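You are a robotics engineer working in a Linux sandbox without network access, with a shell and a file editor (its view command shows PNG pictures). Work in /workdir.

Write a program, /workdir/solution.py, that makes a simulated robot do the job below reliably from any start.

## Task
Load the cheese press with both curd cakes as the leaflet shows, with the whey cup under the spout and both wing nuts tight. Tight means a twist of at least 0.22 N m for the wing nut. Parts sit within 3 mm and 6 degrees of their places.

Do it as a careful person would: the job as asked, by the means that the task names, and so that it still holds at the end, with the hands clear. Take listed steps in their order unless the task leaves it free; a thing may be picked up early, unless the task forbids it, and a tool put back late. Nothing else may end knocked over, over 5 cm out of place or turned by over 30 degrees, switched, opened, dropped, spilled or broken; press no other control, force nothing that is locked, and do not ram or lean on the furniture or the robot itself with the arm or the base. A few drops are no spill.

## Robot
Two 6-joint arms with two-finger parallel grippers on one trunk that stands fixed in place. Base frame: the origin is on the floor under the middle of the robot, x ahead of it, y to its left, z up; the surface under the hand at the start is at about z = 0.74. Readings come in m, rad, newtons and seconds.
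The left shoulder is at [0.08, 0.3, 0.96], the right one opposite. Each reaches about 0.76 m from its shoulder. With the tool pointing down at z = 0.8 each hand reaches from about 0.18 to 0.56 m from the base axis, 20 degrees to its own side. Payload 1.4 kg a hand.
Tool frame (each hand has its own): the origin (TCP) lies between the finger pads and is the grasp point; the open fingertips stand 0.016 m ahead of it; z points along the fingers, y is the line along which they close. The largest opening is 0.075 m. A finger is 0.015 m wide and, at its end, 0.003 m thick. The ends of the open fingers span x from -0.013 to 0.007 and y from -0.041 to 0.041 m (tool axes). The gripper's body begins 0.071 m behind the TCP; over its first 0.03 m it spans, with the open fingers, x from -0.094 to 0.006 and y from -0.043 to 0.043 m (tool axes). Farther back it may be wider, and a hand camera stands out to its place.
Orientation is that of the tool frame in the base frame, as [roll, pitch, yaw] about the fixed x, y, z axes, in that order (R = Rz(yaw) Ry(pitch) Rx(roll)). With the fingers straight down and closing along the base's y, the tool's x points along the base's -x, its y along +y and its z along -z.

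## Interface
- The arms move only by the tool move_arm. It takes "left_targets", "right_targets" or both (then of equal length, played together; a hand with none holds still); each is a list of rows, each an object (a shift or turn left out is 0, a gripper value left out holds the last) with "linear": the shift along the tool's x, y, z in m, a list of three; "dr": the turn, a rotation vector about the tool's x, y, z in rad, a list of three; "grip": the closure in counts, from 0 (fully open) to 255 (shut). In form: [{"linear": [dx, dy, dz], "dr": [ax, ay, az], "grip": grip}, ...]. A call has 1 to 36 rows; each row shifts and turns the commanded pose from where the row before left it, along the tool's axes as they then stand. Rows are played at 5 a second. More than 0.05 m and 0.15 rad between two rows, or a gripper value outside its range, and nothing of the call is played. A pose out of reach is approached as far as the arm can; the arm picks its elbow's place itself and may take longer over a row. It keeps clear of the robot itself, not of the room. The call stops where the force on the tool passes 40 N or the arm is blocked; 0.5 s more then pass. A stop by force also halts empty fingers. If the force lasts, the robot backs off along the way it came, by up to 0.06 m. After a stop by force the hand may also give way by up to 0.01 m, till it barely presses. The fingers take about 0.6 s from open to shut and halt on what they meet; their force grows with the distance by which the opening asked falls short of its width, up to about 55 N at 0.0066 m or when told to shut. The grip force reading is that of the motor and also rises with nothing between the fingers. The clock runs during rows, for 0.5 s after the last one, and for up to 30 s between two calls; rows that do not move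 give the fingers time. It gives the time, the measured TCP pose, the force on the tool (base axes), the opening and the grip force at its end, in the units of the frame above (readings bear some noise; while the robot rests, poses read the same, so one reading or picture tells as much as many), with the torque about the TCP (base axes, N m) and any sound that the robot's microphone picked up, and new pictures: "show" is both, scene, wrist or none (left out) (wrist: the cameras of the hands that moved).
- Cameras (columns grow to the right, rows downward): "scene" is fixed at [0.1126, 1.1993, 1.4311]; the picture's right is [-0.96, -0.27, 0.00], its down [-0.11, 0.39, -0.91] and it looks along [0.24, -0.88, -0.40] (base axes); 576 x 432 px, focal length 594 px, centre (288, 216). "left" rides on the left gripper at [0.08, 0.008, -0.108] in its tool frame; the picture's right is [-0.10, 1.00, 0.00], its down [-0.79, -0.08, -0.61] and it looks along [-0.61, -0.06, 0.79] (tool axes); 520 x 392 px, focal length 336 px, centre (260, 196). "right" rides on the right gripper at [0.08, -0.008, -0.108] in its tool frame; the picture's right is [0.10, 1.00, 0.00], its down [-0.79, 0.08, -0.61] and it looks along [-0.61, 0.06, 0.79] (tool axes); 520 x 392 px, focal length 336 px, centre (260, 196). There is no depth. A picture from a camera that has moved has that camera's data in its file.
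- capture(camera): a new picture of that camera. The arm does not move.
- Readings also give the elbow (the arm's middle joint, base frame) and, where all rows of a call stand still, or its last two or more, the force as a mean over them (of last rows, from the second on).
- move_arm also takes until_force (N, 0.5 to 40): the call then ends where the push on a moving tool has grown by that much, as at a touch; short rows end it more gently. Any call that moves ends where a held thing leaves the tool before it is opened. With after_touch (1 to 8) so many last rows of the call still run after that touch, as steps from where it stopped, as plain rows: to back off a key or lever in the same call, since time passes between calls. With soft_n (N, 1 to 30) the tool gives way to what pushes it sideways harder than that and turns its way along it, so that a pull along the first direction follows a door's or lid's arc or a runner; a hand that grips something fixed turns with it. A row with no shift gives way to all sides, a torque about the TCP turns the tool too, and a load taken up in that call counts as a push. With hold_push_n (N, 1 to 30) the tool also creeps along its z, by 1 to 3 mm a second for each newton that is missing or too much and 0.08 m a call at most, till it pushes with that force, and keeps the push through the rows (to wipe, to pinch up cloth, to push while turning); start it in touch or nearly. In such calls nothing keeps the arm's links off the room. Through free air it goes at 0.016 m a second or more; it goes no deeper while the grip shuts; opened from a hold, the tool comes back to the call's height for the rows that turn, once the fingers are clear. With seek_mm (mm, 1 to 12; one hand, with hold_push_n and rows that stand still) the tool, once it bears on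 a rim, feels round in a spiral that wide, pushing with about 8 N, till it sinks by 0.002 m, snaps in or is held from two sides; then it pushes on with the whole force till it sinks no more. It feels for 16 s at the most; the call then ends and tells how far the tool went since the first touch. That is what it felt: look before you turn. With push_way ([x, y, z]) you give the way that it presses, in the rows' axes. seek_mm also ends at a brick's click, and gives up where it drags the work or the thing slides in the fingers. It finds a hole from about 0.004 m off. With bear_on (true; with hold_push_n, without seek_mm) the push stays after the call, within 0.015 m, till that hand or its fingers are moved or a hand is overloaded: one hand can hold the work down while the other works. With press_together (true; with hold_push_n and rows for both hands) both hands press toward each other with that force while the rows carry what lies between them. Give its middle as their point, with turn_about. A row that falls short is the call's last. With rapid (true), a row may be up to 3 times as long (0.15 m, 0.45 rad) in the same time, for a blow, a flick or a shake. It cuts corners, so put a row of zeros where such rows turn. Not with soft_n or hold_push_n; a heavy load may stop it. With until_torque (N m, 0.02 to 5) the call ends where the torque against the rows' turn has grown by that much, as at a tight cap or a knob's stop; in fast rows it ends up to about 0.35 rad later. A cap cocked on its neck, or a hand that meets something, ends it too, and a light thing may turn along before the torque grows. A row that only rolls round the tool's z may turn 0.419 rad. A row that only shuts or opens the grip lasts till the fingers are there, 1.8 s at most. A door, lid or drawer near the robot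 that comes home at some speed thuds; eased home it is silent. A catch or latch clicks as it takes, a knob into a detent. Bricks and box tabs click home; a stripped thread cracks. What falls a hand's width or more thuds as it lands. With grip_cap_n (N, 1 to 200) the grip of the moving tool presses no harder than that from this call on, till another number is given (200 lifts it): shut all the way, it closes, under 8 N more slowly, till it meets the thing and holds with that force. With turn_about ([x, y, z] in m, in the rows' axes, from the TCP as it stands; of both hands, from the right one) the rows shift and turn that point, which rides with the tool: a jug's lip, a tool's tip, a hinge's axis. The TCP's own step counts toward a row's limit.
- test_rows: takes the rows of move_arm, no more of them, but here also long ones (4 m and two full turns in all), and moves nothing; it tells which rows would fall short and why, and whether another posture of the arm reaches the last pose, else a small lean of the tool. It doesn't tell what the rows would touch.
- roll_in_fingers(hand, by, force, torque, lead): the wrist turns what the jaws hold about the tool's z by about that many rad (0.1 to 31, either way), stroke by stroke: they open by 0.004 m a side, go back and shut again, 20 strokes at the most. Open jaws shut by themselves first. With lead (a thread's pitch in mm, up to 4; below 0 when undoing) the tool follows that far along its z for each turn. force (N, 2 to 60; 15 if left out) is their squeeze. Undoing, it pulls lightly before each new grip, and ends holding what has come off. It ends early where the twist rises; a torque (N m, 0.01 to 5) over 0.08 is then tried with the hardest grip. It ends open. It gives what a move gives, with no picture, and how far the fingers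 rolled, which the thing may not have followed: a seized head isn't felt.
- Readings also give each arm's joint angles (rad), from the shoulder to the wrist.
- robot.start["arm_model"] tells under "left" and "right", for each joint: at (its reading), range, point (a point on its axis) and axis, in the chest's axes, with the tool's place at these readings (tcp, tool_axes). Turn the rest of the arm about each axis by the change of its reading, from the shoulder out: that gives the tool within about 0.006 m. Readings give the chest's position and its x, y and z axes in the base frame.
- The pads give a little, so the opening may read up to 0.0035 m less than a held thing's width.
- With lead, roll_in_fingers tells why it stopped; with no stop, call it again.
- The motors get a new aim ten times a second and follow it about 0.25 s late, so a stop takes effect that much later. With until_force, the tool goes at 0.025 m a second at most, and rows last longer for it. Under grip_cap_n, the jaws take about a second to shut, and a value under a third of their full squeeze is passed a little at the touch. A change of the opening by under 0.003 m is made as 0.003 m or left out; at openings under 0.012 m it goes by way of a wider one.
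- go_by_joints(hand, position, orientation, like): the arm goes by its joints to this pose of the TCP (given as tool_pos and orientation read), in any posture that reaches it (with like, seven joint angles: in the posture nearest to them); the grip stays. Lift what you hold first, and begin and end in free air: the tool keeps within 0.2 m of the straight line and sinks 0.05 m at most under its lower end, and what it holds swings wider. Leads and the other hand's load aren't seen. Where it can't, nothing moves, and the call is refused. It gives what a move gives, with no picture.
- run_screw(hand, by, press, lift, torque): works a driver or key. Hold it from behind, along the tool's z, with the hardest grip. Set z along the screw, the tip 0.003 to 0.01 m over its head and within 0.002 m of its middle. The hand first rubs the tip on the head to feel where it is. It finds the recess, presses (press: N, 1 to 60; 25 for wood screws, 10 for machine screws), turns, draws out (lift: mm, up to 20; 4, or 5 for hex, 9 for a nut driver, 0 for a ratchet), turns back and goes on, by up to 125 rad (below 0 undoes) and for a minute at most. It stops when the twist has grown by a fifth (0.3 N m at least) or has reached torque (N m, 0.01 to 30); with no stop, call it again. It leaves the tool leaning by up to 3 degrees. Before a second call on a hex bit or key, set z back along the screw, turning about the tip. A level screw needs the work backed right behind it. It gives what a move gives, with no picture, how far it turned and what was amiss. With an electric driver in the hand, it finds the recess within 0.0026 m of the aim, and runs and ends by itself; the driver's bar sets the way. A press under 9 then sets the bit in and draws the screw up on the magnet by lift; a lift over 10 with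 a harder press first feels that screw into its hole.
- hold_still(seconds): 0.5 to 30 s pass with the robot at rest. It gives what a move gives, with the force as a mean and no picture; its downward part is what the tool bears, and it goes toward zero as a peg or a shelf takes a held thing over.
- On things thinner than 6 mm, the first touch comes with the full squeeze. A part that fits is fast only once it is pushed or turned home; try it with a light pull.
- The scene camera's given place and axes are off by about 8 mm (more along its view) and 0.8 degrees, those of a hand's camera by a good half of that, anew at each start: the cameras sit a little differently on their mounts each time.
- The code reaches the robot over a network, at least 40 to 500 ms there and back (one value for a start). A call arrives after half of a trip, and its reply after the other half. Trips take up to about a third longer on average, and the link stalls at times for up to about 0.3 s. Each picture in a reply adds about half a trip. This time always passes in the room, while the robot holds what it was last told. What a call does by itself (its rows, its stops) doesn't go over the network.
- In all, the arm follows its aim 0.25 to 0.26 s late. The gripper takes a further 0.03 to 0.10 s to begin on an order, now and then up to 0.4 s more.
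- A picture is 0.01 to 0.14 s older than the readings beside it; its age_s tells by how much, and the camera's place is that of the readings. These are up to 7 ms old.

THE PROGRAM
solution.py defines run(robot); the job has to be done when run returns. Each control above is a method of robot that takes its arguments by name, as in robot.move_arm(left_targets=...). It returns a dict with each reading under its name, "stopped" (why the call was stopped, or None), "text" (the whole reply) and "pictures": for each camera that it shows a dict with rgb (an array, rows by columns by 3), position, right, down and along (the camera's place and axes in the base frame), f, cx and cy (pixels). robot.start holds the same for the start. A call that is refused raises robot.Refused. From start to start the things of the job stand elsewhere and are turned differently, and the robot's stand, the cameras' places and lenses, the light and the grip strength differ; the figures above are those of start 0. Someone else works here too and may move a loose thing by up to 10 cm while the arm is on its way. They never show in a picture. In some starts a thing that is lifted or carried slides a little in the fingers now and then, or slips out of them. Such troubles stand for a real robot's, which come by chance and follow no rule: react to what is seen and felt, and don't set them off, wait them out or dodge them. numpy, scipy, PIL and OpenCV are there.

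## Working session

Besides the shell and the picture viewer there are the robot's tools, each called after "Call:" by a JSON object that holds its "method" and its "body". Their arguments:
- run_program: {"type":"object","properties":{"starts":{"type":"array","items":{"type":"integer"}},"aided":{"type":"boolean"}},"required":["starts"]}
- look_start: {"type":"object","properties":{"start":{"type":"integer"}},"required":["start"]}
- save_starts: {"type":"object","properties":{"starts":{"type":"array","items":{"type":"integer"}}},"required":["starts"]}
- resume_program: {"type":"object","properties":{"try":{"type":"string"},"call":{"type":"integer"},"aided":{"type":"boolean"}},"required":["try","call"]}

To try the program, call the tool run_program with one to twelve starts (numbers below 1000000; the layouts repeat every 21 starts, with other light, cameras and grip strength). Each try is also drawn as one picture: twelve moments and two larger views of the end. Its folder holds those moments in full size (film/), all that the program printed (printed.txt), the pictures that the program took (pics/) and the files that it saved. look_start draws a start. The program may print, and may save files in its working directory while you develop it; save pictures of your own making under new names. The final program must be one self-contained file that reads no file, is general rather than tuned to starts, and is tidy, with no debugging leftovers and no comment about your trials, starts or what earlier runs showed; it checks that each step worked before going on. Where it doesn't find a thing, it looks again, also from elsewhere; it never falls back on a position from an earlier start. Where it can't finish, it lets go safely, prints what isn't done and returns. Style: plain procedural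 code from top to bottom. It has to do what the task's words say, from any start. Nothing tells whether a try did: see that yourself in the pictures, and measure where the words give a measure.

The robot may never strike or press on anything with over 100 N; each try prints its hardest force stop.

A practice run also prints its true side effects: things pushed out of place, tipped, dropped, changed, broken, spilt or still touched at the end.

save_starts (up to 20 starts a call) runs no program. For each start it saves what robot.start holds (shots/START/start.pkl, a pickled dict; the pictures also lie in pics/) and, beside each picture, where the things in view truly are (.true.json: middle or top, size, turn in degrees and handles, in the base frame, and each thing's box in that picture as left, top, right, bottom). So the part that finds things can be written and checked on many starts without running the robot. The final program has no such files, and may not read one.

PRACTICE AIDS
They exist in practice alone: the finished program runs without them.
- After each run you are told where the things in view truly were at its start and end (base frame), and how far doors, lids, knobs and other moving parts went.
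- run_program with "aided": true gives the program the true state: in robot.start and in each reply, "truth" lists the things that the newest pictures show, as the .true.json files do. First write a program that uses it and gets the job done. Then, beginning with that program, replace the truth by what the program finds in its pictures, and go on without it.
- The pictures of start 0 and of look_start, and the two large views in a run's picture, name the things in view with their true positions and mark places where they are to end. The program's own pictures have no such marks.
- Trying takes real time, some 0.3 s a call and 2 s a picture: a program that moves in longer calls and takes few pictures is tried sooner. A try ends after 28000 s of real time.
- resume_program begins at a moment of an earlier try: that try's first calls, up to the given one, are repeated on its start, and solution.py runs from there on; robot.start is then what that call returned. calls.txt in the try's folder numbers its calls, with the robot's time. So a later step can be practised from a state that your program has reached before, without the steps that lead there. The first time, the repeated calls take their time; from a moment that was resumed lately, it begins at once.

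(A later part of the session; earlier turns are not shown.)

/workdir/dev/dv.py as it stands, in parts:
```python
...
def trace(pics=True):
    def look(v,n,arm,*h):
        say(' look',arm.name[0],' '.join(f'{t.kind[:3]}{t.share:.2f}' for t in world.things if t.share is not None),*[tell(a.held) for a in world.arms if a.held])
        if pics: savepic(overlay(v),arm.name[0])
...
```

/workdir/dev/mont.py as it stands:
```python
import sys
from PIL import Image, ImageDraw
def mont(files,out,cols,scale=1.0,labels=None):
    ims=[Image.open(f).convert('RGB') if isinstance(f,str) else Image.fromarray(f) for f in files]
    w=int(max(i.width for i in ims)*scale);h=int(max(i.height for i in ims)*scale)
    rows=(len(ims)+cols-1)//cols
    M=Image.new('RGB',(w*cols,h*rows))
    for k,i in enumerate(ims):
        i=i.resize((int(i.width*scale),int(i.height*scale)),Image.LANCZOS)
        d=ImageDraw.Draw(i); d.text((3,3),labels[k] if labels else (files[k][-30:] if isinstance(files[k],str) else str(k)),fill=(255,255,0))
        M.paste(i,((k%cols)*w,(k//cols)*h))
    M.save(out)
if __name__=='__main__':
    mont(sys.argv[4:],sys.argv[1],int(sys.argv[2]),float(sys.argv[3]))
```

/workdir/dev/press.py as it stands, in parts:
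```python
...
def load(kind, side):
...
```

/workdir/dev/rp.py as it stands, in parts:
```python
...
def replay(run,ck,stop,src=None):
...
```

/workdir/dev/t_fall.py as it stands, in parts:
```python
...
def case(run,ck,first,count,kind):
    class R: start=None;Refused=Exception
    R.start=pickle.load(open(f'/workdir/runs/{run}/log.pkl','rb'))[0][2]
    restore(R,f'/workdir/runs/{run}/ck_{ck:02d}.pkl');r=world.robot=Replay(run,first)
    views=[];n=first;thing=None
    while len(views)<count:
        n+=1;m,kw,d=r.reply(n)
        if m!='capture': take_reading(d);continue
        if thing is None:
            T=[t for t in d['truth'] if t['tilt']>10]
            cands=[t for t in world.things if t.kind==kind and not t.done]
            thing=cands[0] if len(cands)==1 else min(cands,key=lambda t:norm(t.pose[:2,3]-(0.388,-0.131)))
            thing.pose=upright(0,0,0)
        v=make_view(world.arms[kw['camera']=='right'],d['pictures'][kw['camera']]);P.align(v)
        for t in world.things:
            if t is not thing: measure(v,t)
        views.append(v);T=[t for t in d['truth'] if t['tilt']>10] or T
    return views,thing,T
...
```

Call:
{"method": "run_program", "body": {"starts": [46,109,200,201,202,203,204,205,206,207,208], "aided": true}}

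```text
start 46: the program ran to its end; ended at 99 s after 49 calls; force stops 0; side effects: none; picture: runs/038_start46/film.png
truly, at the start (base frame, m): whey pan middle [0.646, 0.304, 0.749], turned -123.0 degrees; cheese mould middle [0.418, 0.355, 0.775], turned -91.0 degrees; curd cake middle [0.382, -0.139, 0.774], turned -112.0 degrees; wooden follower middle [0.525, -0.126, 0.767], turned -72.0 degrees; cheese mould middle [0.386, 0.223, 0.775], turned -55.0 degrees; curd cake middle [0.351, -0.217, 0.774], turned -112.0 degrees; wooden follower middle [0.5, -0.213, 0.767], turned -82.0 degrees; pressure bar middle [0.505, -0.359, 0.748], turned -2.0 degrees; whey cup middle [0.367, 0.43, 0.762], turned -89.0 degrees; wing nut middle [0.414, -0.461, 0.751], turned -117.0 degrees; wing nut middle [0.568, -0.453, 0.751], turned -119.0 degrees; curd board middle [0.366, -0.178, 0.746], turned -112.0 degrees; press leaflet middle [0.745, -0.075, 0.873], turned -99.0 degrees
truly, at the end (base frame, m): whey pan middle [0.646, 0.304, 0.749], turned -123.0 degrees; cheese mould middle [0.418, 0.355, 0.775], turned -91.0 degrees; curd cake middle [0.382, -0.139, 0.774], turned -112.0 degrees; wooden follower middle [0.525, -0.126, 0.767], turned -72.0 degrees; cheese mould middle [0.386, 0.223, 0.775], turned -55.0 degrees; curd cake middle [0.351, -0.217, 0.774], turned -112.0 degrees; wooden follower middle [0.5, -0.213, 0.767], turned -82.0 degrees; pressure bar middle [0.505, -0.359, 0.748], turned -2.0 degrees; whey cup middle [0.367, 0.43, 0.762], turned -89.0 degrees; wing nut middle [0.414, -0.461, 0.751], turned -117.0 degrees; wing nut middle [0.568, -0.453, 0.751], turned -119.0 degrees; curd board middle [0.366, -0.178, 0.746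], turned -112.0 degrees
[49 t=99 w=164] CRASH TypeError("trace.<locals>.look() got an unexpected keyword argument 'least'") ['insist:2276', 'load:2215', 'fetch:2198', 'g:82', 'take:1715', 'sight:1316', 'g:83']

start 109: the program ran to its end; ended at 98 s after 49 calls; force stops 0; side effects: none; picture: runs/038_start109/film.png
truly, at the start (base frame, m): whey pan middle [0.646, 0.304, 0.749], turned -123.0 degrees; cheese mould middle [0.418, 0.355, 0.775], turned -91.0 degrees; curd cake middle [0.382, -0.139, 0.774], turned -112.0 degrees; cheese mould middle [0.386, 0.223, 0.775], turned -55.0 degrees; curd cake middle [0.351, -0.217, 0.774], turned -112.0 degrees; wooden follower middle [0.5, -0.213, 0.767], turned -82.0 degrees; pressure bar middle [0.505, -0.359, 0.748], turned -2.0 degrees; whey cup middle [0.367, 0.43, 0.762], turned -89.0 degrees; wing nut middle [0.414, -0.461, 0.751], turned -117.0 degrees; wing nut middle [0.568, -0.453, 0.751], turned -119.0 degrees; curd board middle [0.366, -0.178, 0.746], turned -112.0 degrees; entrance block middle [0.435, -0.895, 0.752], turned 0.0 degrees
truly, at the end (base frame, m): whey pan middle [0.646, 0.304, 0.749], turned -123.0 degrees; cheese mould middle [0.418, 0.355, 0.775], turned -91.0 degrees; curd cake middle [0.382, -0.139, 0.774], turned -112.0 degrees; wooden follower middle [0.525, -0.126, 0.767], turned -72.0 degrees; cheese mould middle [0.386, 0.223, 0.775], turned -55.0 degrees; curd cake middle [0.351, -0.217, 0.774], turned -112.0 degrees; wooden follower middle [0.5, -0.213, 0.767], turned -82.0 degrees; pressure bar middle [0.505, -0.359, 0.748], turned -2.0 degrees; whey cup middle [0.367, 0.43, 0.762], turned -89.0 degrees; wing nut middle [0.414, -0.461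, 0.751], turned -117.0 degrees; wing nut middle [0.568, -0.453, 0.751], turned -119.0 degrees; curd board middle [0.366, -0.178, 0.746], turned -112.0 degrees
[49 t=98 w=142] CRASH TypeError("trace.<locals>.look() got an unexpected keyword argument 'least'") ['insist:2276', 'load:2215', 'fetch:2198', 'g:82', 'take:1715', 'sight:1316', 'g:83']

start 200: the program ran to its end; ended at 119 s after 49 calls; force stops 0; side effects: none; picture: runs/038_start200/film.png
truly, at the start (base frame, m): whey pan middle [0.574, 0.299, 0.749], turned -98.0 degrees; cheese mould middle [0.325, 0.207, 0.775], turned -101.0 degrees; curd cake middle [0.36, -0.122, 0.774], turned -72.0 degrees; wooden follower middle [0.622, -0.152, 0.767], turned -124.0 degrees; cheese mould middle [0.421, 0.257, 0.775], turned -77.0 degrees; curd cake middle [0.385, -0.202, 0.774], turned -72.0 degrees; wooden follower middle [0.525, -0.268, 0.767], turned -64.0 degrees; pressure bar middle [0.479, -0.384, 0.748], turned -5.0 degrees; whey cup middle [0.406, 0.395, 0.762], turned -98.0 degrees; wing nut middle [0.425, -0.47, 0.751], turned -75.0 degrees; wing nut middle [0.48, -0.482, 0.751], turned -114.0 degrees; curd board middle [0.373, -0.162, 0.746], turned -72.0 degrees
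truly, at the end (base frame, m): whey pan middle [0.574, 0.299, 0.749], turned -98.0 degrees; cheese mould middle [0.325, 0.207, 0.775], turned -101.0 degrees; curd cake middle [0.36, -0.122, 0.774], turned -72.0 degrees; wooden follower middle [0.622, -0.152, 0.767], turned -124.0 degrees; cheese mould middle [0.421, 0.257, 0.775], turned -77.0 degrees; curd cake middle [0.385, -0.202, 0.774], turned -72.0 degrees; wooden follower middle [0.525, -0.268, 0.767], turned -64.0 degrees; pressure bar middle [0.479, -0.384, 0.748], turned -5.0 degrees; whey cup middle [0.406, 0.395, 0.762], turned -98.0 degrees; wing nut middle [0.425, -0.47, 0.751], turned -75.0 degrees; wing nut middle [0.48, -0.482, 0.751], turned -114.0 degrees; curd board middle [0.373, -0.162, 0.746], turned -72.0 degrees
[49 t=118 w=173] CRASH TypeError("trace.<locals>.look() got an unexpected keyword argument 'least'") ['insist:2276', 'load:2215', 'fetch:2198', 'g:82', 'take:1715', 'sight:1316', 'g:83']

start 201: the program ran to its end; ended at 105 s after 49 calls; force stops 0; side effects: none; picture: runs/038_start201/film.png
truly, at the start (base frame, m): whey pan middle [0.592, 0.277, 0.749], turned -73.0 degrees; cheese mould middle [0.35, 0.266, 0.775], turned -94.0 degrees; curd cake middle [0.335, -0.125, 0.774], turned -58.0 degrees; wooden follower middle [0.538, -0.162, 0.767], turned -104.0 degrees; cheese mould middle [0.446, 0.267, 0.775], turned -114.0 degrees; curd cake middle [0.381, -0.196, 0.774], turned -58.0 degrees; wooden follower middle [0.547, -0.267, 0.767], turned -104.0 degrees; pressure bar middle [0.591, -0.398, 0.748], turned 0.0 degrees; whey cup middle [0.529, 0.465, 0.762], turned -106.0 degrees; wing nut middle [0.419, -0.484, 0.751], turned -65.0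 degrees; wing nut middle [0.469, -0.472, 0.751], turned -107.0 degrees; curd board middle [0.358, -0.16, 0.746], turned -58.0 degrees; press leaflet middle [0.736, -0.125, 0.873], turned -99.0 degrees
truly, at the end (base frame, m): whey pan middle [0.592, 0.277, 0.749], turned -73.0 degrees; cheese mould middle [0.35, 0.266, 0.775], turned -94.0 degrees; curd cake middle [0.335, -0.125, 0.774], turned -58.0 degrees; wooden follower middle [0.538, -0.162, 0.767], turned -104.0 degrees; cheese mould middle [0.446, 0.267, 0.775], turned -114.0 degrees; curd cake middle [0.381, -0.196, 0.774], turned -58.0 degrees; wooden follower middle [0.547, -0.267, 0.767], turned -104.0 degrees; pressure bar middle [0.591, -0.398, 0.748], turned 0.0 degrees; whey cup middle [0.529, 0.465, 0.762], turned -106.0 degrees; wing nut middle [0.419, -0.484, 0.751], turned -65.0 degrees; wing nut middle [0.469, -0.472, 0.751], turned -107.0 degrees; curd board middle [0.358, -0.16, 0.746], turned -58.0 degrees; press leaflet middle [0.736, -0.125, 0.873], turned -99.0 degrees
[49 t=104 w=175] CRASH TypeError("trace.<locals>.look() got an unexpected keyword argument 'least'") ['insist:2276', 'load:2215', 'fetch:2198', 'g:82', 'take:1715', 'sight:1316', 'g:83']

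start 202: the program ran to its end; ended at 101 s after 49 calls; force stops 0; side effects: none; picture: runs/038_start202/film.png
truly, at the start (base frame, m): whey pan middle [0.656, 0.293, 0.749], turned -103.0 degrees; cheese mould middle [0.352, 0.222, 0.775], turned -67.0 degrees; curd cake middle [0.377, -0.18, 0.774], turned -113.0 degrees; wooden follower middle [0.543, -0.188, 0.767], turned -103.0 degrees; cheese mould middle [0.487, 0.24, 0.775], turned -62.0 degrees; curd cake middle [0.345, -0.257, 0.774], turned -113.0 degrees; wooden follower middle [0.601, -0.285, 0.767], turned -63.0 degrees; pressure bar middle [0.51, -0.392, 0.748], turned -8.0 degrees; whey cup middle [0.515, 0.479, 0.762], turned -89.0 degrees; wing nut middle [0.368, -0.5, 0.751], turned -106.0 degrees; wing nut middle [0.543, -0.482, 0.751], turned -53.0 degrees; curd board middle [0.361, -0.219, 0.746], turned -113.0 degrees; press leaflet middle [0.764, -0.045, 0.873], turned -86.0 degrees
truly, at the end (base frame, m): whey pan middle [0.656, 0.293, 0.749], turned -103.0 degrees; cheese mould middle [0.352, 0.222, 0.775], turned -67.0 degrees; curd cake middle [0.377, -0.18, 0.774], turned -113.0 degrees; wooden follower middle [0.543, -0.188, 0.767], turned -103.0 degrees; cheese mould middle [0.487, 0.24, 0.775], turned -62.0 degrees; curd cake middle [0.345, -0.257, 0.774], turned -113.0 degrees; wooden follower middle [0.601, -0.285, 0.767], turned -63.0 degrees; pressure bar middle [0.51, -0.392, 0.748], turned -8.0 degrees; whey cup middle [0.515, 0.479, 0.762], turned -89.0 degrees; wing nut middle [0.368, -0.5, 0.751], turned -106.0 degrees; wing nut middle [0.543, -0.482, 0.751], turned -53.0 degrees; curd board middle [0.361, -0.219, 0.746], turned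 -113.0 degrees
[49 t=100 w=171] CRASH TypeError("trace.<locals>.look() got an unexpected keyword argument 'least'") ['insist:2276', 'load:2215', 'fetch:2198', 'g:82', 'take:1715', 'sight:1316', 'g:83']

start 203: the program ran to its end; ended at 102 s after 49 calls; force stops 0; side effects: none; picture: runs/038_start203/film.png
truly, at the start (base frame, m): whey pan middle [0.63, 0.269, 0.749], turned -71.0 degrees; cheese mould middle [0.49, 0.312, 0.775], turned -107.0 degrees; curd cake middle [0.42, -0.209, 0.774], turned -80.0 degrees; wooden follower middle [0.677, -0.227, 0.767], turned -97.0 degrees; cheese mould middle [0.475, 0.188, 0.775], turned -98.0 degrees; curd cake middle [0.434, -0.292, 0.774], turned -80.0 degrees; wooden follower middle [0.543, -0.3, 0.767], turned -84.0 degrees; pressure bar middle [0.57, -0.392, 0.748], turned 5.0 degrees; whey cup middle [0.459, 0.396, 0.762], turned -71.0 degrees; wing nut middle [0.367, -0.471, 0.751], turned -54.0 degrees; wing nut middle [0.465, -0.469, 0.751], turned -52.0 degrees; curd board middle [0.427, -0.25, 0.746], turned -80.0 degrees
truly, at the end (base frame, m): whey pan middle [0.63, 0.269, 0.749], turned -71.0 degrees; cheese mould middle [0.49, 0.312, 0.775], turned -107.0 degrees; curd cake middle [0.42, -0.209, 0.774], turned -80.0 degrees; wooden follower middle [0.677, -0.227, 0.767], turned -97.0 degrees; cheese mould middle [0.475, 0.188, 0.775], turned -98.0 degrees; curd cake middle [0.434, -0.292, 0.774], turned -80.0 degrees; wooden follower middle [0.543, -0.3, 0.767], turned -84.0 degrees; pressure bar middle [0.57, -0.392, 0.748], turned 5.0 degrees; whey cup middle [0.459, 0.396, 0.762], turned -71.0 degrees; wing nut middle [0.465, -0.469, 0.751], turned -52.0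 degrees; curd board middle [0.427, -0.25, 0.746], turned -80.0 degrees
[49 t=102 w=154] CRASH TypeError("trace.<locals>.look() got an unexpected keyword argument 'least'") ['insist:2276', 'load:2215', 'fetch:2198', 'g:82', 'take:1715', 'sight:1316', 'g:83']

start 204: the program ran to its end; ended at 96 s after 49 calls; force stops 0; side effects: none; picture: runs/038_start204/film.png
truly, at the start (base frame, m): whey pan middle [0.568, 0.263, 0.749], turned -80.0 degrees; cheese mould middle [0.386, 0.345, 0.775], turned -116.0 degrees; curd cake middle [0.366, -0.144, 0.774], turned -94.0 degrees; wooden follower middle [0.489, -0.173, 0.767], turned -53.0 degrees; cheese mould middle [0.428, 0.226, 0.775], turned -118.0 degrees; curd cake middle [0.36, -0.228, 0.774], turned -94.0 degrees; wooden follower middle [0.486, -0.269, 0.767], turned -66.0 degrees; pressure bar middle [0.588, -0.399, 0.748], turned 2.0 degrees; whey cup middle [0.528, 0.456, 0.762], turned -116.0 degrees; wing nut middle [0.424, -0.474, 0.751], turned -52.0 degrees; wing nut middle [0.609, -0.507, 0.751], turned -87.0 degrees; curd board middle [0.363, -0.186, 0.746], turned -94.0 degrees
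truly, at the end (base frame, m): whey pan middle [0.568, 0.263, 0.749], turned -80.0 degrees; cheese mould middle [0.386, 0.345, 0.775], turned -116.0 degrees; curd cake middle [0.366, -0.144, 0.774], turned -94.0 degrees; wooden follower middle [0.489, -0.173, 0.767], turned -53.0 degrees; cheese mould middle [0.428, 0.226, 0.775], turned -118.0 degrees; curd cake middle [0.36, -0.228, 0.774], turned -94.0 degrees; wooden follower middle [0.486, -0.269, 0.767], turned -66.0 degrees; pressure bar middle [0.588, -0.399, 0.748], turned 2.0 degrees; whey cup middle [0.528, 0.456, 0.762], turned -116.0 degrees; wing nut middle [0.424, -0.474, 0.751], turned -52.0 degrees; wing nut middle [0.609, -0.507, 0.751], turned -87.0 degrees; curd board middle [0.363, -0.186, 0.746], turned -94.0 degrees
[49 t=96 w=137] CRASH TypeError("trace.<locals>.look() got an unexpected keyword argument 'least'") ['insist:2276', 'load:2215', 'fetch:2198', 'g:82', 'take:1715', 'sight:1316', 'g:83']

start 205: the program ran to its end; ended at 104 s after 49 calls; force stops 0; side effects: none; picture: runs/038_start205/film.png
truly, at the start (base frame, m): whey pan middle [0.566, 0.279, 0.749], turned -83.0 degrees; cheese mould middle [0.401, 0.34, 0.775], turned -74.0 degrees; curd cake middle [0.445, -0.23, 0.774], turned -93.0 degrees; wooden follower middle [0.633, -0.238, 0.767], turned -91.0 degrees; cheese mould middle [0.392, 0.229, 0.775], turned -78.0 degrees; curd cake middle [0.44, -0.314, 0.774], turned -93.0 degrees; wooden follower middle [0.556, -0.195, 0.767], turned -109.0 degrees; pressure bar middle [0.532, -0.395, 0.748], turned 0.0 degrees; whey cup middle [0.518, 0.462, 0.762], turned -122.0 degrees; wing nut middle [0.317, -0.375, 0.751], turned -56.0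 degrees; wing nut middle [0.609, -0.457, 0.751], turned -74.0 degrees; curd board middle [0.442, -0.272, 0.746], turned -93.0 degrees
truly, at the end (base frame, m): whey pan middle [0.566, 0.279, 0.749], turned -83.0 degrees; cheese mould middle [0.401, 0.34, 0.775], turned -74.0 degrees; curd cake middle [0.445, -0.23, 0.774], turned -93.0 degrees; wooden follower middle [0.633, -0.238, 0.767], turned -91.0 degrees; cheese mould middle [0.392, 0.229, 0.775], turned -78.0 degrees; curd cake middle [0.44, -0.314, 0.774], turned -93.0 degrees; wooden follower middle [0.556, -0.195, 0.767], turned -109.0 degrees; pressure bar middle [0.532, -0.395, 0.748], turned 0.0 degrees; whey cup middle [0.518, 0.462, 0.762], turned -122.0 degrees; wing nut middle [0.317, -0.375, 0.751], turned -56.0 degrees; wing nut middle [0.609, -0.457, 0.751], turned -74.0 degrees; curd board middle [0.442, -0.272, 0.746], turned -93.0 degrees
[49 t=104 w=174] CRASH TypeError("trace.<locals>.look() got an unexpected keyword argument 'least'") ['insist:2276', 'load:2215', 'fetch:2198', 'g:82', 'take:1715', 'sight:1316', 'g:83']

start 206: the program ran to its end; ended at 104 s after 49 calls; force stops 0; side effects: none; picture: runs/038_start206/film.png
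truly, at the start (base frame, m): whey pan middle [0.563, 0.232, 0.749], turned -103.0 degrees; cheese mould middle [0.325, 0.234, 0.775], turned -106.0 degrees; curd cake middle [0.352, -0.133, 0.774], turned -60.0 degrees; wooden follower middle [0.605, -0.237, 0.767], turned -89.0 degrees; cheese mould middle [0.425, 0.226, 0.775], turned -119.0 degrees; curd cake middle [0.394, -0.206, 0.774], turned -60.0 degrees; wooden follower middle [0.517, -0.222, 0.767], turned -88.0 degrees; pressure bar middle [0.591, -0.39, 0.748], turned -3.0 degrees; whey cup middle [0.357, 0.328, 0.762], turned -70.0 degrees; wing nut middle [0.405, -0.449, 0.751], turned -62.0 degrees; wing nut middle [0.491, -0.469, 0.751], turned -119.0 degrees; curd board middle [0.373, -0.169, 0.746], turned -60.0 degrees
truly, at the end (base frame, m): whey pan middle [0.563, 0.232, 0.749], turned -103.0 degrees; cheese mould middle [0.325, 0.234, 0.775], turned -106.0 degrees; curd cake middle [0.352, -0.133, 0.774], turned -60.0 degrees; wooden follower middle [0.605, -0.237, 0.767], turned -89.0 degrees; cheese mould middle [0.425, 0.226, 0.775], turned -119.0 degrees; curd cake middle [0.394, -0.206, 0.774], turned -60.0 degrees; wooden follower middle [0.517, -0.222, 0.767], turned -88.0 degrees; pressure bar middle [0.591, -0.39, 0.748], turned -3.0 degrees; whey cup middle [0.357, 0.328, 0.762], turned -70.0 degrees; wing nut middle [0.405, -0.449, 0.751], turned -62.0 degrees; wing nut middle [0.491, -0.469, 0.751], turned -119.0 degrees; curd board middle [0.373, -0.169, 0.746], turned -60.0 degrees
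[49 t=104 w=156] CRASH TypeError("trace.<locals>.look() got an unexpected keyword argument 'least'") ['insist:2276', 'load:2215', 'fetch:2198', 'g:82', 'take:1715', 'sight:1316', 'g:83']

start 207: the program ran to its end; ended at 99 s after 49 calls; force stops 0; side effects: none; picture: runs/038_start207/film.png
truly, at the start (base frame, m): whey pan middle [0.562, 0.335, 0.749], turned -96.0 degrees; cheese mould middle [0.419, 0.346, 0.775], turned -83.0 degrees; curd cake middle [0.365, -0.124, 0.774], turned -92.0 degrees; wooden follower middle [0.597, -0.17, 0.767], turned -107.0 degrees; cheese mould middle [0.358, 0.24, 0.775], turned -70.0 degrees; curd cake middle [0.362, -0.208, 0.774], turned -92.0 degrees; wooden follower middle [0.502, -0.185, 0.767], turned -83.0 degrees; pressure bar middle [0.544, -0.33, 0.748], turned -4.0 degrees; whey cup middle [0.485, 0.521, 0.762], turned -92.0 degrees; wing nut middle [0.37, -0.314, 0.751], turned -78.0 degrees; wing nut middle [0.525, -0.424, 0.751], turned -117.0 degrees; curd board middle [0.363, -0.166, 0.746], turned -92.0 degrees; press leaflet middle [0.798, 0.176, 0.873], turned -76.0 degrees
truly, at the end (base frame, m): whey pan middle [0.562, 0.335, 0.749], turned -96.0 degrees; cheese mould middle [0.419, 0.346, 0.775], turned -83.0 degrees; curd cake middle [0.365, -0.124, 0.774], turned -92.0 degrees; wooden follower middle [0.597, -0.17, 0.767], turned -107.0 degrees; cheese mould middle [0.358, 0.24, 0.775], turned -70.0 degrees; curd cake middle [0.362, -0.208, 0.774], turned -92.0 degrees; wooden follower middle [0.502, -0.185, 0.767], turned -83.0 degrees; pressure bar middle [0.544, -0.33, 0.748], turned -4.0 degrees; whey cup middle [0.485, 0.521, 0.762], turned -92.0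 degrees; wing nut middle [0.37, -0.314, 0.751], turned -78.0 degrees; wing nut middle [0.525, -0.424, 0.751], turned -117.0 degrees; curd board middle [0.363, -0.166, 0.746], turned -92.0 degrees
[49 t=98 w=155] CRASH TypeError("trace.<locals>.look() got an unexpected keyword argument 'least'") ['insist:2276', 'load:2215', 'fetch:2198', 'g:82', 'take:1715', 'sight:1316', 'g:83']

start 208: the program ran to its end; ended at 103 s after 49 calls; force stops 0; side effects: none; picture: runs/038_start208/film.png
truly, at the start (base frame, m): whey pan middle [0.623, 0.323, 0.749], turned -59.0 degrees; cheese mould middle [0.32, 0.269, 0.775], turned -53.0 degrees; curd cake middle [0.374, -0.204, 0.774], turned -104.0 degrees; wooden follower middle [0.654, -0.233, 0.767], turned -117.0 degrees; cheese mould middle [0.55, 0.171, 0.775], turned -80.0 degrees; curd cake middle [0.353, -0.286, 0.774], turned -104.0 degrees; wooden follower middle [0.513, -0.264, 0.767], turned -97.0 degrees; pressure bar middle [0.587, -0.384, 0.748], turned 6.0 degrees; whey cup middle [0.435, 0.435, 0.762], turned -91.0 degrees; wing nut middle [0.437, -0.487, 0.751], turned -127.0 degrees; wing nut middle [0.533, -0.502, 0.751], turned -60.0 degrees; curd board middle [0.364, -0.245, 0.746], turned -104.0 degrees
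truly, at the end (base frame, m): whey pan middle [0.623, 0.323, 0.749], turned -59.0 degrees; cheese mould middle [0.32, 0.269, 0.775], turned -53.0 degrees; curd cake middle [0.374, -0.204, 0.774], turned -104.0 degrees; wooden follower middle [0.654, -0.233, 0.767], turned -117.0 degrees; cheese mould middle [0.55, 0.171, 0.775], turned -80.0 degrees; curd cake middle [0.353, -0.286, 0.774], turned -104.0 degrees; wooden follower middle [0.513, -0.264, 0.767], turned -97.0 degrees; pressure bar middle [0.587, -0.384, 0.748], turned 6.0 degrees; whey cup middle [0.435, 0.435, 0.762], turned -91.0 degrees; wing nut middle [0.437, -0.487, 0.751], turned -127.0 degrees; wing nut middle [0.533, -0.502, 0.751], turned -60.0 degrees; curd board middle [0.364, -0.245, 0.746], turned -104.0 degrees
[49 t=103 w=156] CRASH TypeError("trace.<locals>.look() got an unexpected keyword argument 'least'") ['insist:2276', 'load:2215', 'fetch:2198', 'g:82', 'take:1715', 'sight:1316', 'g:83']
```

```bash
cd /workdir/dev; sed -i 's/def look(v,n,arm,\*h):/def look(v,n,arm,*h,**k):/' dv.py; cat > t_smoke.py <<'E'
# smoke test of the traced program on a logged run
from rp import *
import sys
run,ck,n=sys.argv[1],int(sys.argv[2]),int(sys.argv[3])
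trace(False)
d=pickle.load(open(f'/workdir/runs/{run}/ck_{ck:02d}.pkl','rb'))
replay(run,ck,d['calls']+n)
E
(timeout 250 python3 t_smoke.py 037_start46 11 22 | tail -5 | cut -c1-170) & timeout 250 python3 t_smoke.py 037_start110 8 40 | tail -14 | cut -c1-200; wait
```

```text
[459 t=888 w=5]  STROKE l False 0.0067 nut est [536.1 159.5 943.1] yaw 116.8 tilt 0.0 | true [538. 150. 943.] yaw -65.0 tilt 0
[462 t=898 w=5]  settle True 2 calls [0.1 1.4 0.6] [ 14. -14.  -3.]
[463 t=900 w=5]  grip (0, 15) -> 0.0384 13.3
[464 t=902 w=5]  grip (0, 55) -> 0.0384 58.0
[468 t=910 w=5]  twist 0.07 0.0372 52.7
[296 t=611 w=2]  grip (0, 200) -> 0.0316 51.3
[298 t=613 w=2]  look r bar0.92 nut0.94 bar est [ 534.4 -387.3  772.9] yaw -9.5 tilt 0.1 | true [ 523. -386.  773.] yaw -10.0 tilt 0
[298 t=613 w=2]  TAKEN bar est [ 534.4 -387.3  772.9] yaw -9.5 tilt 0.1 | true [ 523. -386.  773.] yaw -10.0 tilt 0
[300 t=619 w=3]  look r pre0.95 mou0.93 fol0.95 fol0.97 bar0.94 pan0.74 bar est [ 409.5 -131.5 1009. ] yaw 68.5 tilt 0.2 | true [ 399. -131. 1009.] yaw 68.0 tilt 0
[301 t=622 w=3]  grip (0.041999999999999996,) -> 0.0421 0.2
[303 t=629 w=4]  look l pre0.94 fol1.00 bar0.99 pan0.73 nut0.83 bar est [ 408.6 -132.7 1009.9] yaw 68.6 tilt 0.3 | true [ 399. -131. 1010.] yaw 68.0 tilt 0
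[304 t=632 w=4]  settle True 1 calls [0.6 1.7 1. ] [-4. -2.  6.]
[306 t=635 w=5]  look r pre0.93 mou0.72 mou0.98 fol0.96 fol1.00 bar0.94 pan0.66 bar est [ 409.6 -130.6 1009.8] yaw 68.6 tilt 0.3 | true [ 399. -131. 1010.] yaw 68.0 tilt 0
[307 t=635 w=5]  look l pre0.96 fol0.98 bar0.97 bar est [ 408.8 -132.6 1009.9] yaw 68.6 tilt 0.3 | true [ 399. -131. 1010.] yaw 68.0 tilt 0
[311 t=644 w=5]  settle True 4 calls [-0.4  0.3  0.6] [-0.  3.  3.]
[312 t=646 w=5]  grip (0, 200) -> 0.0152 50.9
[313 t=648 w=5]  grip (0.075,) -> 0.0749 0.0
[313 t=648 w=5]  TROUBLE the right arm cannot reach that far < insist load_bar pass_bar draw_back way_out straight through
diverged at 314: move_arm vs capture
```

Call:
{"method": "run_program", "body": {"starts": [46,109,200,201,202,203,204,205,206,207,208], "aided": true}}

```text
start 46: the program ran to its end; ended at 4722 s after 2134 calls; force stops 0; side effects: none; picture: runs/039_start46/film.png
truly, at the start (base frame, m): whey pan middle [0.646, 0.304, 0.749], turned -123.0 degrees; cheese mould middle [0.418, 0.355, 0.775], turned -91.0 degrees; curd cake middle [0.382, -0.139, 0.774], turned -112.0 degrees; wooden follower middle [0.525, -0.126, 0.767], turned -72.0 degrees; cheese mould middle [0.386, 0.223, 0.775], turned -55.0 degrees; curd cake middle [0.351, -0.217, 0.774], turned -112.0 degrees; wooden follower middle [0.5, -0.213, 0.767], turned -82.0 degrees; pressure bar middle [0.505, -0.359, 0.748], turned -2.0 degrees; whey cup middle [0.367, 0.43, 0.762], turned -89.0 degrees; wing nut middle [0.414, -0.461, 0.751], turned -117.0 degrees; wing nut middle [0.568, -0.453, 0.751], turned -119.0 degrees; curd board middle [0.366, -0.178, 0.746], turned -112.0 degrees; press leaflet middle [0.745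, -0.075, 0.873], turned -99.0 degrees
truly, at the end (base frame, m): whey pan middle [0.524, 0.049, 0.811], turned -90.0 degrees; cheese mould middle [0.538, 0.008, 0.841], turned -101.0 degrees; wooden follower middle [0.538, 0.008, 0.882], turned -98.0 degrees; cheese mould middle [0.539, 0.088, 0.841], turned -164.0 degrees; wooden follower middle [0.538, 0.087, 0.882], turned -22.0 degrees; pressure bar middle [0.537, 0.049, 0.917], turned 90.0 degrees; whey cup middle [0.448, 0.049, 0.772], turned -57.0 degrees; wing nut middle [0.538, 0.15, 0.936], turned 122.0 degrees; curd board middle [0.366, -0.178, 0.746], turned -112.0 degrees
Mishap: the follower is not where it was.
Mishap: the left nut does not go down.
Mishap: the left nut does not go down.
Mishap: the left nut does not go down.
[2133 t=4718 w=7851] ALL DONE

start 109: the program ran to its end; ended at 1850 s after 849 calls; force stops 0; side effects: none; picture: runs/039_start109/film.png
truly, at the start (base frame, m): whey pan middle [0.646, 0.304, 0.749], turned -123.0 degrees; cheese mould middle [0.418, 0.355, 0.775], turned -91.0 degrees; curd cake middle [0.382, -0.139, 0.774], turned -112.0 degrees; cheese mould middle [0.386, 0.223, 0.775], turned -55.0 degrees; curd cake middle [0.351, -0.217, 0.774], turned -112.0 degrees; wooden follower middle [0.5, -0.213, 0.767], turned -82.0 degrees; pressure bar middle [0.505, -0.359, 0.748], turned -2.0 degrees; whey cup middle [0.367, 0.43, 0.762], turned -89.0 degrees; wing nut middle [0.414, -0.461, 0.751], turned -117.0 degrees; wing nut middle [0.568, -0.453, 0.751], turned -119.0 degrees; curd board middle [0.366, -0.178, 0.746], turned -112.0 degrees; entrance block middle [0.435, -0.895, 0.752], turned 0.0 degrees
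truly, at the end (base frame, m): whey pan middle [0.524, 0.049, 0.811], turned -90.0 degrees; cheese mould middle [0.539, 0.008, 0.841], turned -100.0 degrees; wooden follower middle [0.537, 0.087, 0.882], turned -90.0 degrees; cheese mould middle [0.538, 0.087, 0.841], turned -95.0 degrees; wooden follower middle [0.538, 0.008, 0.882], turned -41.0 degrees; pressure bar middle [0.537, 0.049, 0.917], turned 90.0 degrees; whey cup middle [0.448, 0.05, 0.773], turned -59.0 degrees; wing nut middle [0.538, 0.15, 0.936], turned 168.0 degrees; wing nut middle [0.538, -0.05, 0.936], turned -61.0 degrees; curd board middle [0.366, -0.178, 0.746], turned -112.0 degrees
[848 t=1846 w=2828] ALL DONE

start 200: the program ran to its end; ended at 2563 s after 988 calls; force stops 0; side effects: none; picture: runs/039_start200/film.png
truly, at the start (base frame, m): whey pan middle [0.574, 0.299, 0.749], turned -98.0 degrees; cheese mould middle [0.325, 0.207, 0.775], turned -101.0 degrees; curd cake middle [0.36, -0.122, 0.774], turned -72.0 degrees; wooden follower middle [0.622, -0.152, 0.767], turned -124.0 degrees; cheese mould middle [0.421, 0.257, 0.775], turned -77.0 degrees; curd cake middle [0.385, -0.202, 0.774], turned -72.0 degrees; wooden follower middle [0.525, -0.268, 0.767], turned -64.0 degrees; pressure bar middle [0.479, -0.384, 0.748], turned -5.0 degrees; whey cup middle [0.406, 0.395, 0.762], turned -98.0 degrees; wing nut middle [0.425, -0.47, 0.751], turned -75.0 degrees; wing nut middle [0.48, -0.482, 0.751], turned -114.0 degrees; curd board middle [0.373, -0.162, 0.746], turned -72.0 degrees
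truly, at the end (base frame, m): whey pan middle [0.524, -0.001, 0.811], turned -90.0 degrees; cheese mould middle [0.54, 0.04, 0.841], turned -33.0 degrees; wooden follower middle [0.539, -0.041, 0.882], turned 174.0 degrees; cheese mould middle [0.539, -0.041, 0.841], turned -69.0 degrees; wooden follower middle [0.54, 0.04, 0.882], turned -65.0 degrees; pressure bar middle [0.538, 0.0, 0.917], turned 90.0 degrees; whey cup middle [0.448, 0.001, 0.772], turned -56.0 degrees; wing nut middle [0.538, -0.1, 0.936], turned -95.0 degrees; wing nut middle [0.538, 0.1, 0.936], turned -68.0 degrees; curd board middle [0.373, -0.162, 0.746], turned -72.0 degrees
Mishap: the fingers missed the cake.
[987 t=2559 w=3787] ALL DONE

start 201: the program ran to its end; ended at 1900 s after 809 calls; force stops 0; side effects: none; picture: runs/039_start201/film.png
truly, at the start (base frame, m): whey pan middle [0.592, 0.277, 0.749], turned -73.0 degrees; cheese mould middle [0.35, 0.266, 0.775], turned -94.0 degrees; curd cake middle [0.335, -0.125, 0.774], turned -58.0 degrees; wooden follower middle [0.538, -0.162, 0.767], turned -104.0 degrees; cheese mould middle [0.446, 0.267, 0.775], turned -114.0 degrees; curd cake middle [0.381, -0.196, 0.774], turned -58.0 degrees; wooden follower middle [0.547, -0.267, 0.767], turned -104.0 degrees; pressure bar middle [0.591, -0.398, 0.748], turned 0.0 degrees; whey cup middle [0.529, 0.465, 0.762], turned -106.0 degrees; wing nut middle [0.419, -0.484, 0.751], turned -65.0 degrees; wing nut middle [0.469, -0.472, 0.751], turned -107.0 degrees; curd board middle [0.358, -0.16, 0.746], turned -58.0 degrees; press leaflet middle [0.736, -0.125, 0.873], turned -99.0 degrees
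truly, at the end (base frame, m): whey pan middle [0.524, 0.001, 0.811], turned -90.0 degrees; cheese mould middle [0.539, -0.04, 0.841], turned 166.0 degrees; wooden follower middle [0.538, -0.04, 0.882], turned 175.0 degrees; cheese mould middle [0.54, 0.04, 0.841], turned -62.0 degrees; wooden follower middle [0.541, 0.04, 0.882], turned -104.0 degrees; pressure bar middle [0.537, -0.001, 0.917], turned 90.0 degrees; wing nut middle [0.538, -0.1, 0.936], turned -59.0 degrees; wing nut middle [0.538, 0.1, 0.935], turned 83.0 degrees; curd board middle [0.358, -0.16, 0.746], turned -58.0 degrees
[808 t=1896 w=2832] ALL DONE

start 202: the program ran to its end; ended at 1990 s after 906 calls; force stops 0; side effects: none; picture: runs/039_start202/film.png
truly, at the start (base frame, m): whey pan middle [0.656, 0.293, 0.749], turned -103.0 degrees; cheese mould middle [0.352, 0.222, 0.775], turned -67.0 degrees; curd cake middle [0.377, -0.18, 0.774], turned -113.0 degrees; wooden follower middle [0.543, -0.188, 0.767], turned -103.0 degrees; cheese mould middle [0.487, 0.24, 0.775], turned -62.0 degrees; curd cake middle [0.345, -0.257, 0.774], turned -113.0 degrees; wooden follower middle [0.601, -0.285, 0.767], turned -63.0 degrees; pressure bar middle [0.51, -0.392, 0.748], turned -8.0 degrees; whey cup middle [0.515, 0.479, 0.762], turned -89.0 degrees; wing nut middle [0.368, -0.5, 0.751], turned -106.0 degrees; wing nut middle [0.543, -0.482, 0.751], turned -53.0 degrees; curd board middle [0.361, -0.219, 0.746], turned -113.0 degrees; press leaflet middle [0.764, -0.045, 0.873], turned -86.0 degrees
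truly, at the end (base frame, m): whey pan middle [0.524, -0.001, 0.811], turned -90.0 degrees; cheese mould middle [0.54, 0.039, 0.841], turned 4.0 degrees; wooden follower middle [0.539, -0.04, 0.882], turned -153.0 degrees; cheese mould middle [0.538, -0.04, 0.841], turned -61.0 degrees; wooden follower middle [0.54, 0.039, 0.882], turned -4.0 degrees; pressure bar middle [0.537, 0.0, 0.917], turned 90.0 degrees; whey cup middle [0.449, -0.001, 0.772], turned -75.0 degrees; wing nut middle [0.538, 0.1, 0.935], turned 86.0 degrees; wing nut middle [0.538, -0.1, 0.936], turned -59.0 degrees; curd board middle [0.361, -0.219, 0.746], turned -113.0 degrees
Mishap: the left arm stopped in row 8 (left hand): the held thing left the tool; the commanded pose is now the measured one.
Mishap: the pan is not where it was.
Mishap: the right arm stopped in row 5 (right hand): the held thing left the tool; the commanded pose is now the measured one.
[905 t=1987 w=2985] ALL DONE

start 203: the program ran to its end; ended at 2160 s after 972 calls; force stops 0; side effects: none; picture: runs/039_start203/film.png
truly, at the start (base frame, m): whey pan middle [0.63, 0.269, 0.749], turned -71.0 degrees; cheese mould middle [0.49, 0.312, 0.775], turned -107.0 degrees; curd cake middle [0.42, -0.209, 0.774], turned -80.0 degrees; wooden follower middle [0.677, -0.227, 0.767], turned -97.0 degrees; cheese mould middle [0.475, 0.188, 0.775], turned -98.0 degrees; curd cake middle [0.434, -0.292, 0.774], turned -80.0 degrees; wooden follower middle [0.543, -0.3, 0.767], turned -84.0 degrees; pressure bar middle [0.57, -0.392, 0.748], turned 5.0 degrees; whey cup middle [0.459, 0.396, 0.762], turned -71.0 degrees; wing nut middle [0.367, -0.471, 0.751], turned -54.0 degrees;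 wing nut middle [0.465, -0.469, 0.751], turned -52.0 degrees; curd board middle [0.427, -0.25, 0.746], turned -80.0 degrees
truly, at the end (base frame, m): whey pan middle [0.573, -0.001, 0.811], turned -90.0 degrees; cheese mould middle [0.587, -0.04, 0.841], turned -107.0 degrees; wooden follower middle [0.587, 0.039, 0.882], turned -67.0 degrees; cheese mould middle [0.588, 0.038, 0.841], turned -128.0 degrees; wooden follower middle [0.587, -0.04, 0.882], turned -104.0 degrees; pressure bar middle [0.587, -0.001, 0.917], turned 90.0 degrees; whey cup middle [0.498, -0.001, 0.772], turned -17.0 degrees; wing nut middle [0.588, 0.1, 0.935], turned -28.0 degrees; wing nut middle [0.588, -0.1, 0.937], turned -40.0 degrees; curd board middle [0.427, -0.25, 0.746], turned -80.0 degrees
Mishap: the cup is not where it was.
Mishap: the right arm fell short of its aim.
[971 t=2156 w=3251] ALL DONE

start 204: the program ran to its end; ended at 2364 s after 1054 calls; force stops 0; side effects: none; picture: runs/039_start204/film.png
truly, at the start (base frame, m): whey pan middle [0.568, 0.263, 0.749], turned -80.0 degrees; cheese mould middle [0.386, 0.345, 0.775], turned -116.0 degrees; curd cake middle [0.366, -0.144, 0.774], turned -94.0 degrees; wooden follower middle [0.489, -0.173, 0.767], turned -53.0 degrees; cheese mould middle [0.428, 0.226, 0.775], turned -118.0 degrees; curd cake middle [0.36, -0.228, 0.774], turned -94.0 degrees; wooden follower middle [0.486, -0.269, 0.767], turned -66.0 degrees; pressure bar middle [0.588, -0.399, 0.748], turned 2.0 degrees; whey cup middle [0.528, 0.456, 0.762], turned -116.0 degrees; wing nut middle [0.424, -0.474, 0.751], turned -52.0 degrees; wing nut middle [0.609, -0.507, 0.751], turned -87.0 degrees; curd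 board middle [0.363, -0.186, 0.746], turned -94.0 degrees
truly, at the end (base frame, m): whey pan middle [0.524, -0.001, 0.811], turned -90.0 degrees; cheese mould middle [0.539, 0.038, 0.841], turned -63.0 degrees; wooden follower middle [0.538, -0.043, 0.881], turned -115.0 degrees; cheese mould middle [0.538, -0.042, 0.841], turned 149.0 degrees; wooden follower middle [0.539, 0.037, 0.881], turned -75.0 degrees; pressure bar middle [0.538, -0.001, 0.916], turned 90.0 degrees; whey cup middle [0.449, 0.0, 0.772], turned -109.0 degrees; wing nut middle [0.538, -0.1, 0.935], turned -60.0 degrees; wing nut middle [0.538, 0.1, 0.935], turned -1.0 degrees; curd board middle [0.363, -0.186, 0.746], turned -94.0 degrees
Mishap: the pan is not where it was.
Mishap: the left arm stopped in row 11 (left hand): the held thing left the tool; the commanded pose is now the measured one.
Mishap: the fingers missed the nut.
Mishap: the nut is not where it was.
Mishap: the nut is not where it was.
[1053 t=2361 w=3724] ALL DONE

start 205: the program ran to its end; ended at 1000 s after 485 calls; force stops 0; side effects: none; picture: runs/039_start205/film.png
truly, at the start (base frame, m): whey pan middle [0.566, 0.279, 0.749], turned -83.0 degrees; cheese mould middle [0.401, 0.34, 0.775], turned -74.0 degrees; curd cake middle [0.445, -0.23, 0.774], turned -93.0 degrees; wooden follower middle [0.633, -0.238, 0.767], turned -91.0 degrees; cheese mould middle [0.392, 0.229, 0.775], turned -78.0 degrees; curd cake middle [0.44, -0.314, 0.774], turned -93.0 degrees; wooden follower middle [0.556, -0.195, 0.767], turned -109.0 degrees; pressure bar middle [0.532, -0.395, 0.748], turned 0.0 degrees; whey cup middle [0.518, 0.462, 0.762], turned -122.0 degrees; wing nut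 middle [0.317, -0.375, 0.751], turned -56.0 degrees; wing nut middle [0.609, -0.457, 0.751], turned -74.0 degrees; curd board middle [0.442, -0.272, 0.746], turned -93.0 degrees
truly, at the end (base frame, m): whey pan middle [0.523, 0.001, 0.811], turned -90.0 degrees; cheese mould middle [0.537, -0.039, 0.841], turned -76.0 degrees; wooden follower middle [0.538, 0.04, 0.882], turned -54.0 degrees; cheese mould middle [0.538, 0.04, 0.841], turned -122.0 degrees; wooden follower middle [0.537, -0.04, 0.882], turned -149.0 degrees; pressure bar middle [0.538, 0.0, 0.917], turned 90.0 degrees; whey cup middle [0.449, 0.0, 0.772], turned -112.0 degrees; wing nut middle [0.317, -0.375, 0.751], turned -56.0 degrees; wing nut middle [0.569, -0.319, 0.749], turned -123.0 degrees; curd board middle [0.442, -0.272, 0.746], turned -93.0 degrees
Mishap: the right arm stopped in row 9 (right hand): the held thing left the tool; the commanded pose is now the measured one.
Mishap: the fingers missed the nut.
Mishap: the right arm cannot reach that far.
Mishap: the fingers missed the nut.
Mishap: the nut is not where it was.
Mishap: the fingers missed the nut.
Mishap: the fingers missed the nut.
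Mishap: the nut is not where it was.
Mishap: the right arm stopped in row 4 (right hand): the held thing left the tool; the commanded pose is now the measured one.
[481 t=991 w=1573] NOT DONE the right nut

start 206: the program ran to its end; ended at 2015 s after 881 calls; force stops 0; side effects: none; picture: runs/039_start206/film.png
truly, at the start (base frame, m): whey pan middle [0.563, 0.232, 0.749], turned -103.0 degrees; cheese mould middle [0.325, 0.234, 0.775], turned -106.0 degrees; curd cake middle [0.352, -0.133, 0.774], turned -60.0 degrees; wooden follower middle [0.605, -0.237, 0.767], turned -89.0 degrees; cheese mould middle [0.425, 0.226, 0.775], turned -119.0 degrees; curd cake middle [0.394, -0.206, 0.774], turned -60.0 degrees; wooden follower middle [0.517, -0.222, 0.767], turned -88.0 degrees; pressure bar middle [0.591, -0.39, 0.748], turned -3.0 degrees; whey cup middle [0.357, 0.328, 0.762], turned -70.0 degrees; wing nut middle [0.405, -0.449, 0.751], turned -62.0 degrees; wing nut middle [0.491, -0.469, 0.751], turned -119.0 degrees; curd board middle [0.373, -0.169, 0.746], turned -60.0 degrees
truly, at the end (base frame, m): whey pan middle [0.524, 0.0, 0.811], turned -90.0 degrees; cheese mould middle [0.538, -0.04, 0.841], turned -77.0 degrees; wooden follower middle [0.541, 0.039, 0.882], turned -78.0 degrees; cheese mould middle [0.54, 0.039, 0.841], turned -61.0 degrees; wooden follower middle [0.537, -0.041, 0.882], turned -130.0 degrees; pressure bar middle [0.537, 0.001, 0.917], turned 90.0 degrees; whey cup middle [0.448, 0.0, 0.772], turned -8.0 degrees; wing nut middle [0.538, 0.1, 0.936], turned 147.0 degrees; wing nut middle [0.538, -0.1, 0.936], turned -60.0 degrees; curd board middle [0.373, -0.169, 0.746],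 turned -60.0 degrees
[880 t=2011 w=3236] ALL DONE

start 207: the program ran to its end; ended at 2001 s after 917 calls; force stops 0; side effects: none; picture: runs/039_start207/film.png
truly, at the start (base frame, m): whey pan middle [0.562, 0.335, 0.749], turned -96.0 degrees; cheese mould middle [0.419, 0.346, 0.775], turned -83.0 degrees; curd cake middle [0.365, -0.124, 0.774], turned -92.0 degrees; wooden follower middle [0.597, -0.17, 0.767], turned -107.0 degrees; cheese mould middle [0.358, 0.24, 0.775], turned -70.0 degrees; curd cake middle [0.362, -0.208, 0.774], turned -92.0 degrees; wooden follower middle [0.502, -0.185, 0.767], turned -83.0 degrees; pressure bar middle [0.544, -0.33, 0.748], turned -4.0 degrees; whey cup middle [0.485, 0.521, 0.762], turned -92.0 degrees; wing nut middle [0.37, -0.314, 0.751], turned -78.0 degrees; wing nut middle [0.525, -0.424, 0.751], turned -117.0 degrees; curd board middle [0.363, -0.166, 0.746], turned -92.0 degrees; press leaflet middle [0.798, 0.176, 0.873], turned -76.0 degrees
truly, at the end (base frame, m): whey pan middle [0.523, 0.05, 0.811], turned -91.0 degrees; cheese mould middle [0.537, 0.011, 0.841], turned -83.0 degrees; wooden follower middle [0.537, 0.089, 0.882], turned -130.0 degrees; cheese mould middle [0.537, 0.089, 0.841], turned 170.0 degrees; wooden follower middle [0.536, 0.01, 0.882], turned -52.0 degrees; pressure bar middle [0.537, 0.049, 0.917], turned 90.0 degrees; whey cup middle [0.448, 0.049, 0.772], turned -92.0 degrees; wing nut middle [0.538, 0.15, 0.936], turned -133.0 degrees; wing nut middle [0.538, -0.05, 0.935], turned -61.0 degrees; curd board middle [0.363, -0.166, 0.746], turned -92.0 degrees
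Mishap: the fingers missed the cake.
Mishap: the follower is not where it was.
[916 t=1997 w=2978] ALL DONE

start 208: the program ran to its end; ended at 2298 s after 1055 calls; force stops 0; side effects: none; picture: runs/039_start208/film.png
truly, at the start (base frame, m): whey pan middle [0.623, 0.323, 0.749], turned -59.0 degrees; cheese mould middle [0.32, 0.269, 0.775], turned -53.0 degrees; curd cake middle [0.374, -0.204, 0.774], turned -104.0 degrees; wooden follower middle [0.654, -0.233, 0.767], turned -117.0 degrees; cheese mould middle [0.55, 0.171, 0.775], turned -80.0 degrees; curd cake middle [0.353, -0.286, 0.774], turned -104.0 degrees; wooden follower middle [0.513, -0.264, 0.767], turned -97.0 degrees; pressure bar middle [0.587, -0.384, 0.748], turned 6.0 degrees; whey cup middle [0.435, 0.435, 0.762], turned -91.0 degrees; wing nut middle [0.437, -0.487, 0.751], turned -127.0 degrees; wing nut middle [0.533, -0.502, 0.751], turned -60.0 degrees; curd board middle [0.364, -0.245, 0.746], turned -104.0 degrees
truly, at the end (base frame, m): whey pan middle [0.524, 0.0, 0.811], turned -90.0 degrees; cheese mould middle [0.54, 0.04, 0.841], turned -53.0 degrees; wooden follower middle [0.538, -0.04, 0.882], turned -126.0 degrees; cheese mould middle [0.539, -0.04, 0.841], turned -55.0 degrees; wooden follower middle [0.54, 0.039, 0.882], turned -25.0 degrees; pressure bar middle [0.538, 0.0, 0.917], turned 90.0 degrees; whey cup middle [0.447, -0.001, 0.772], turned -39.0 degrees; wing nut middle [0.538, 0.1, 0.935], turned 78.0 degrees; wing nut middle [0.538, -0.1, 0.936], turned -26.0 degrees; curd board middle [0.364, -0.245, 0.746], turned -104.0 degrees
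Mishap: the cup is not where it was.
[1054 t=2294 w=3510] ALL DONE
```

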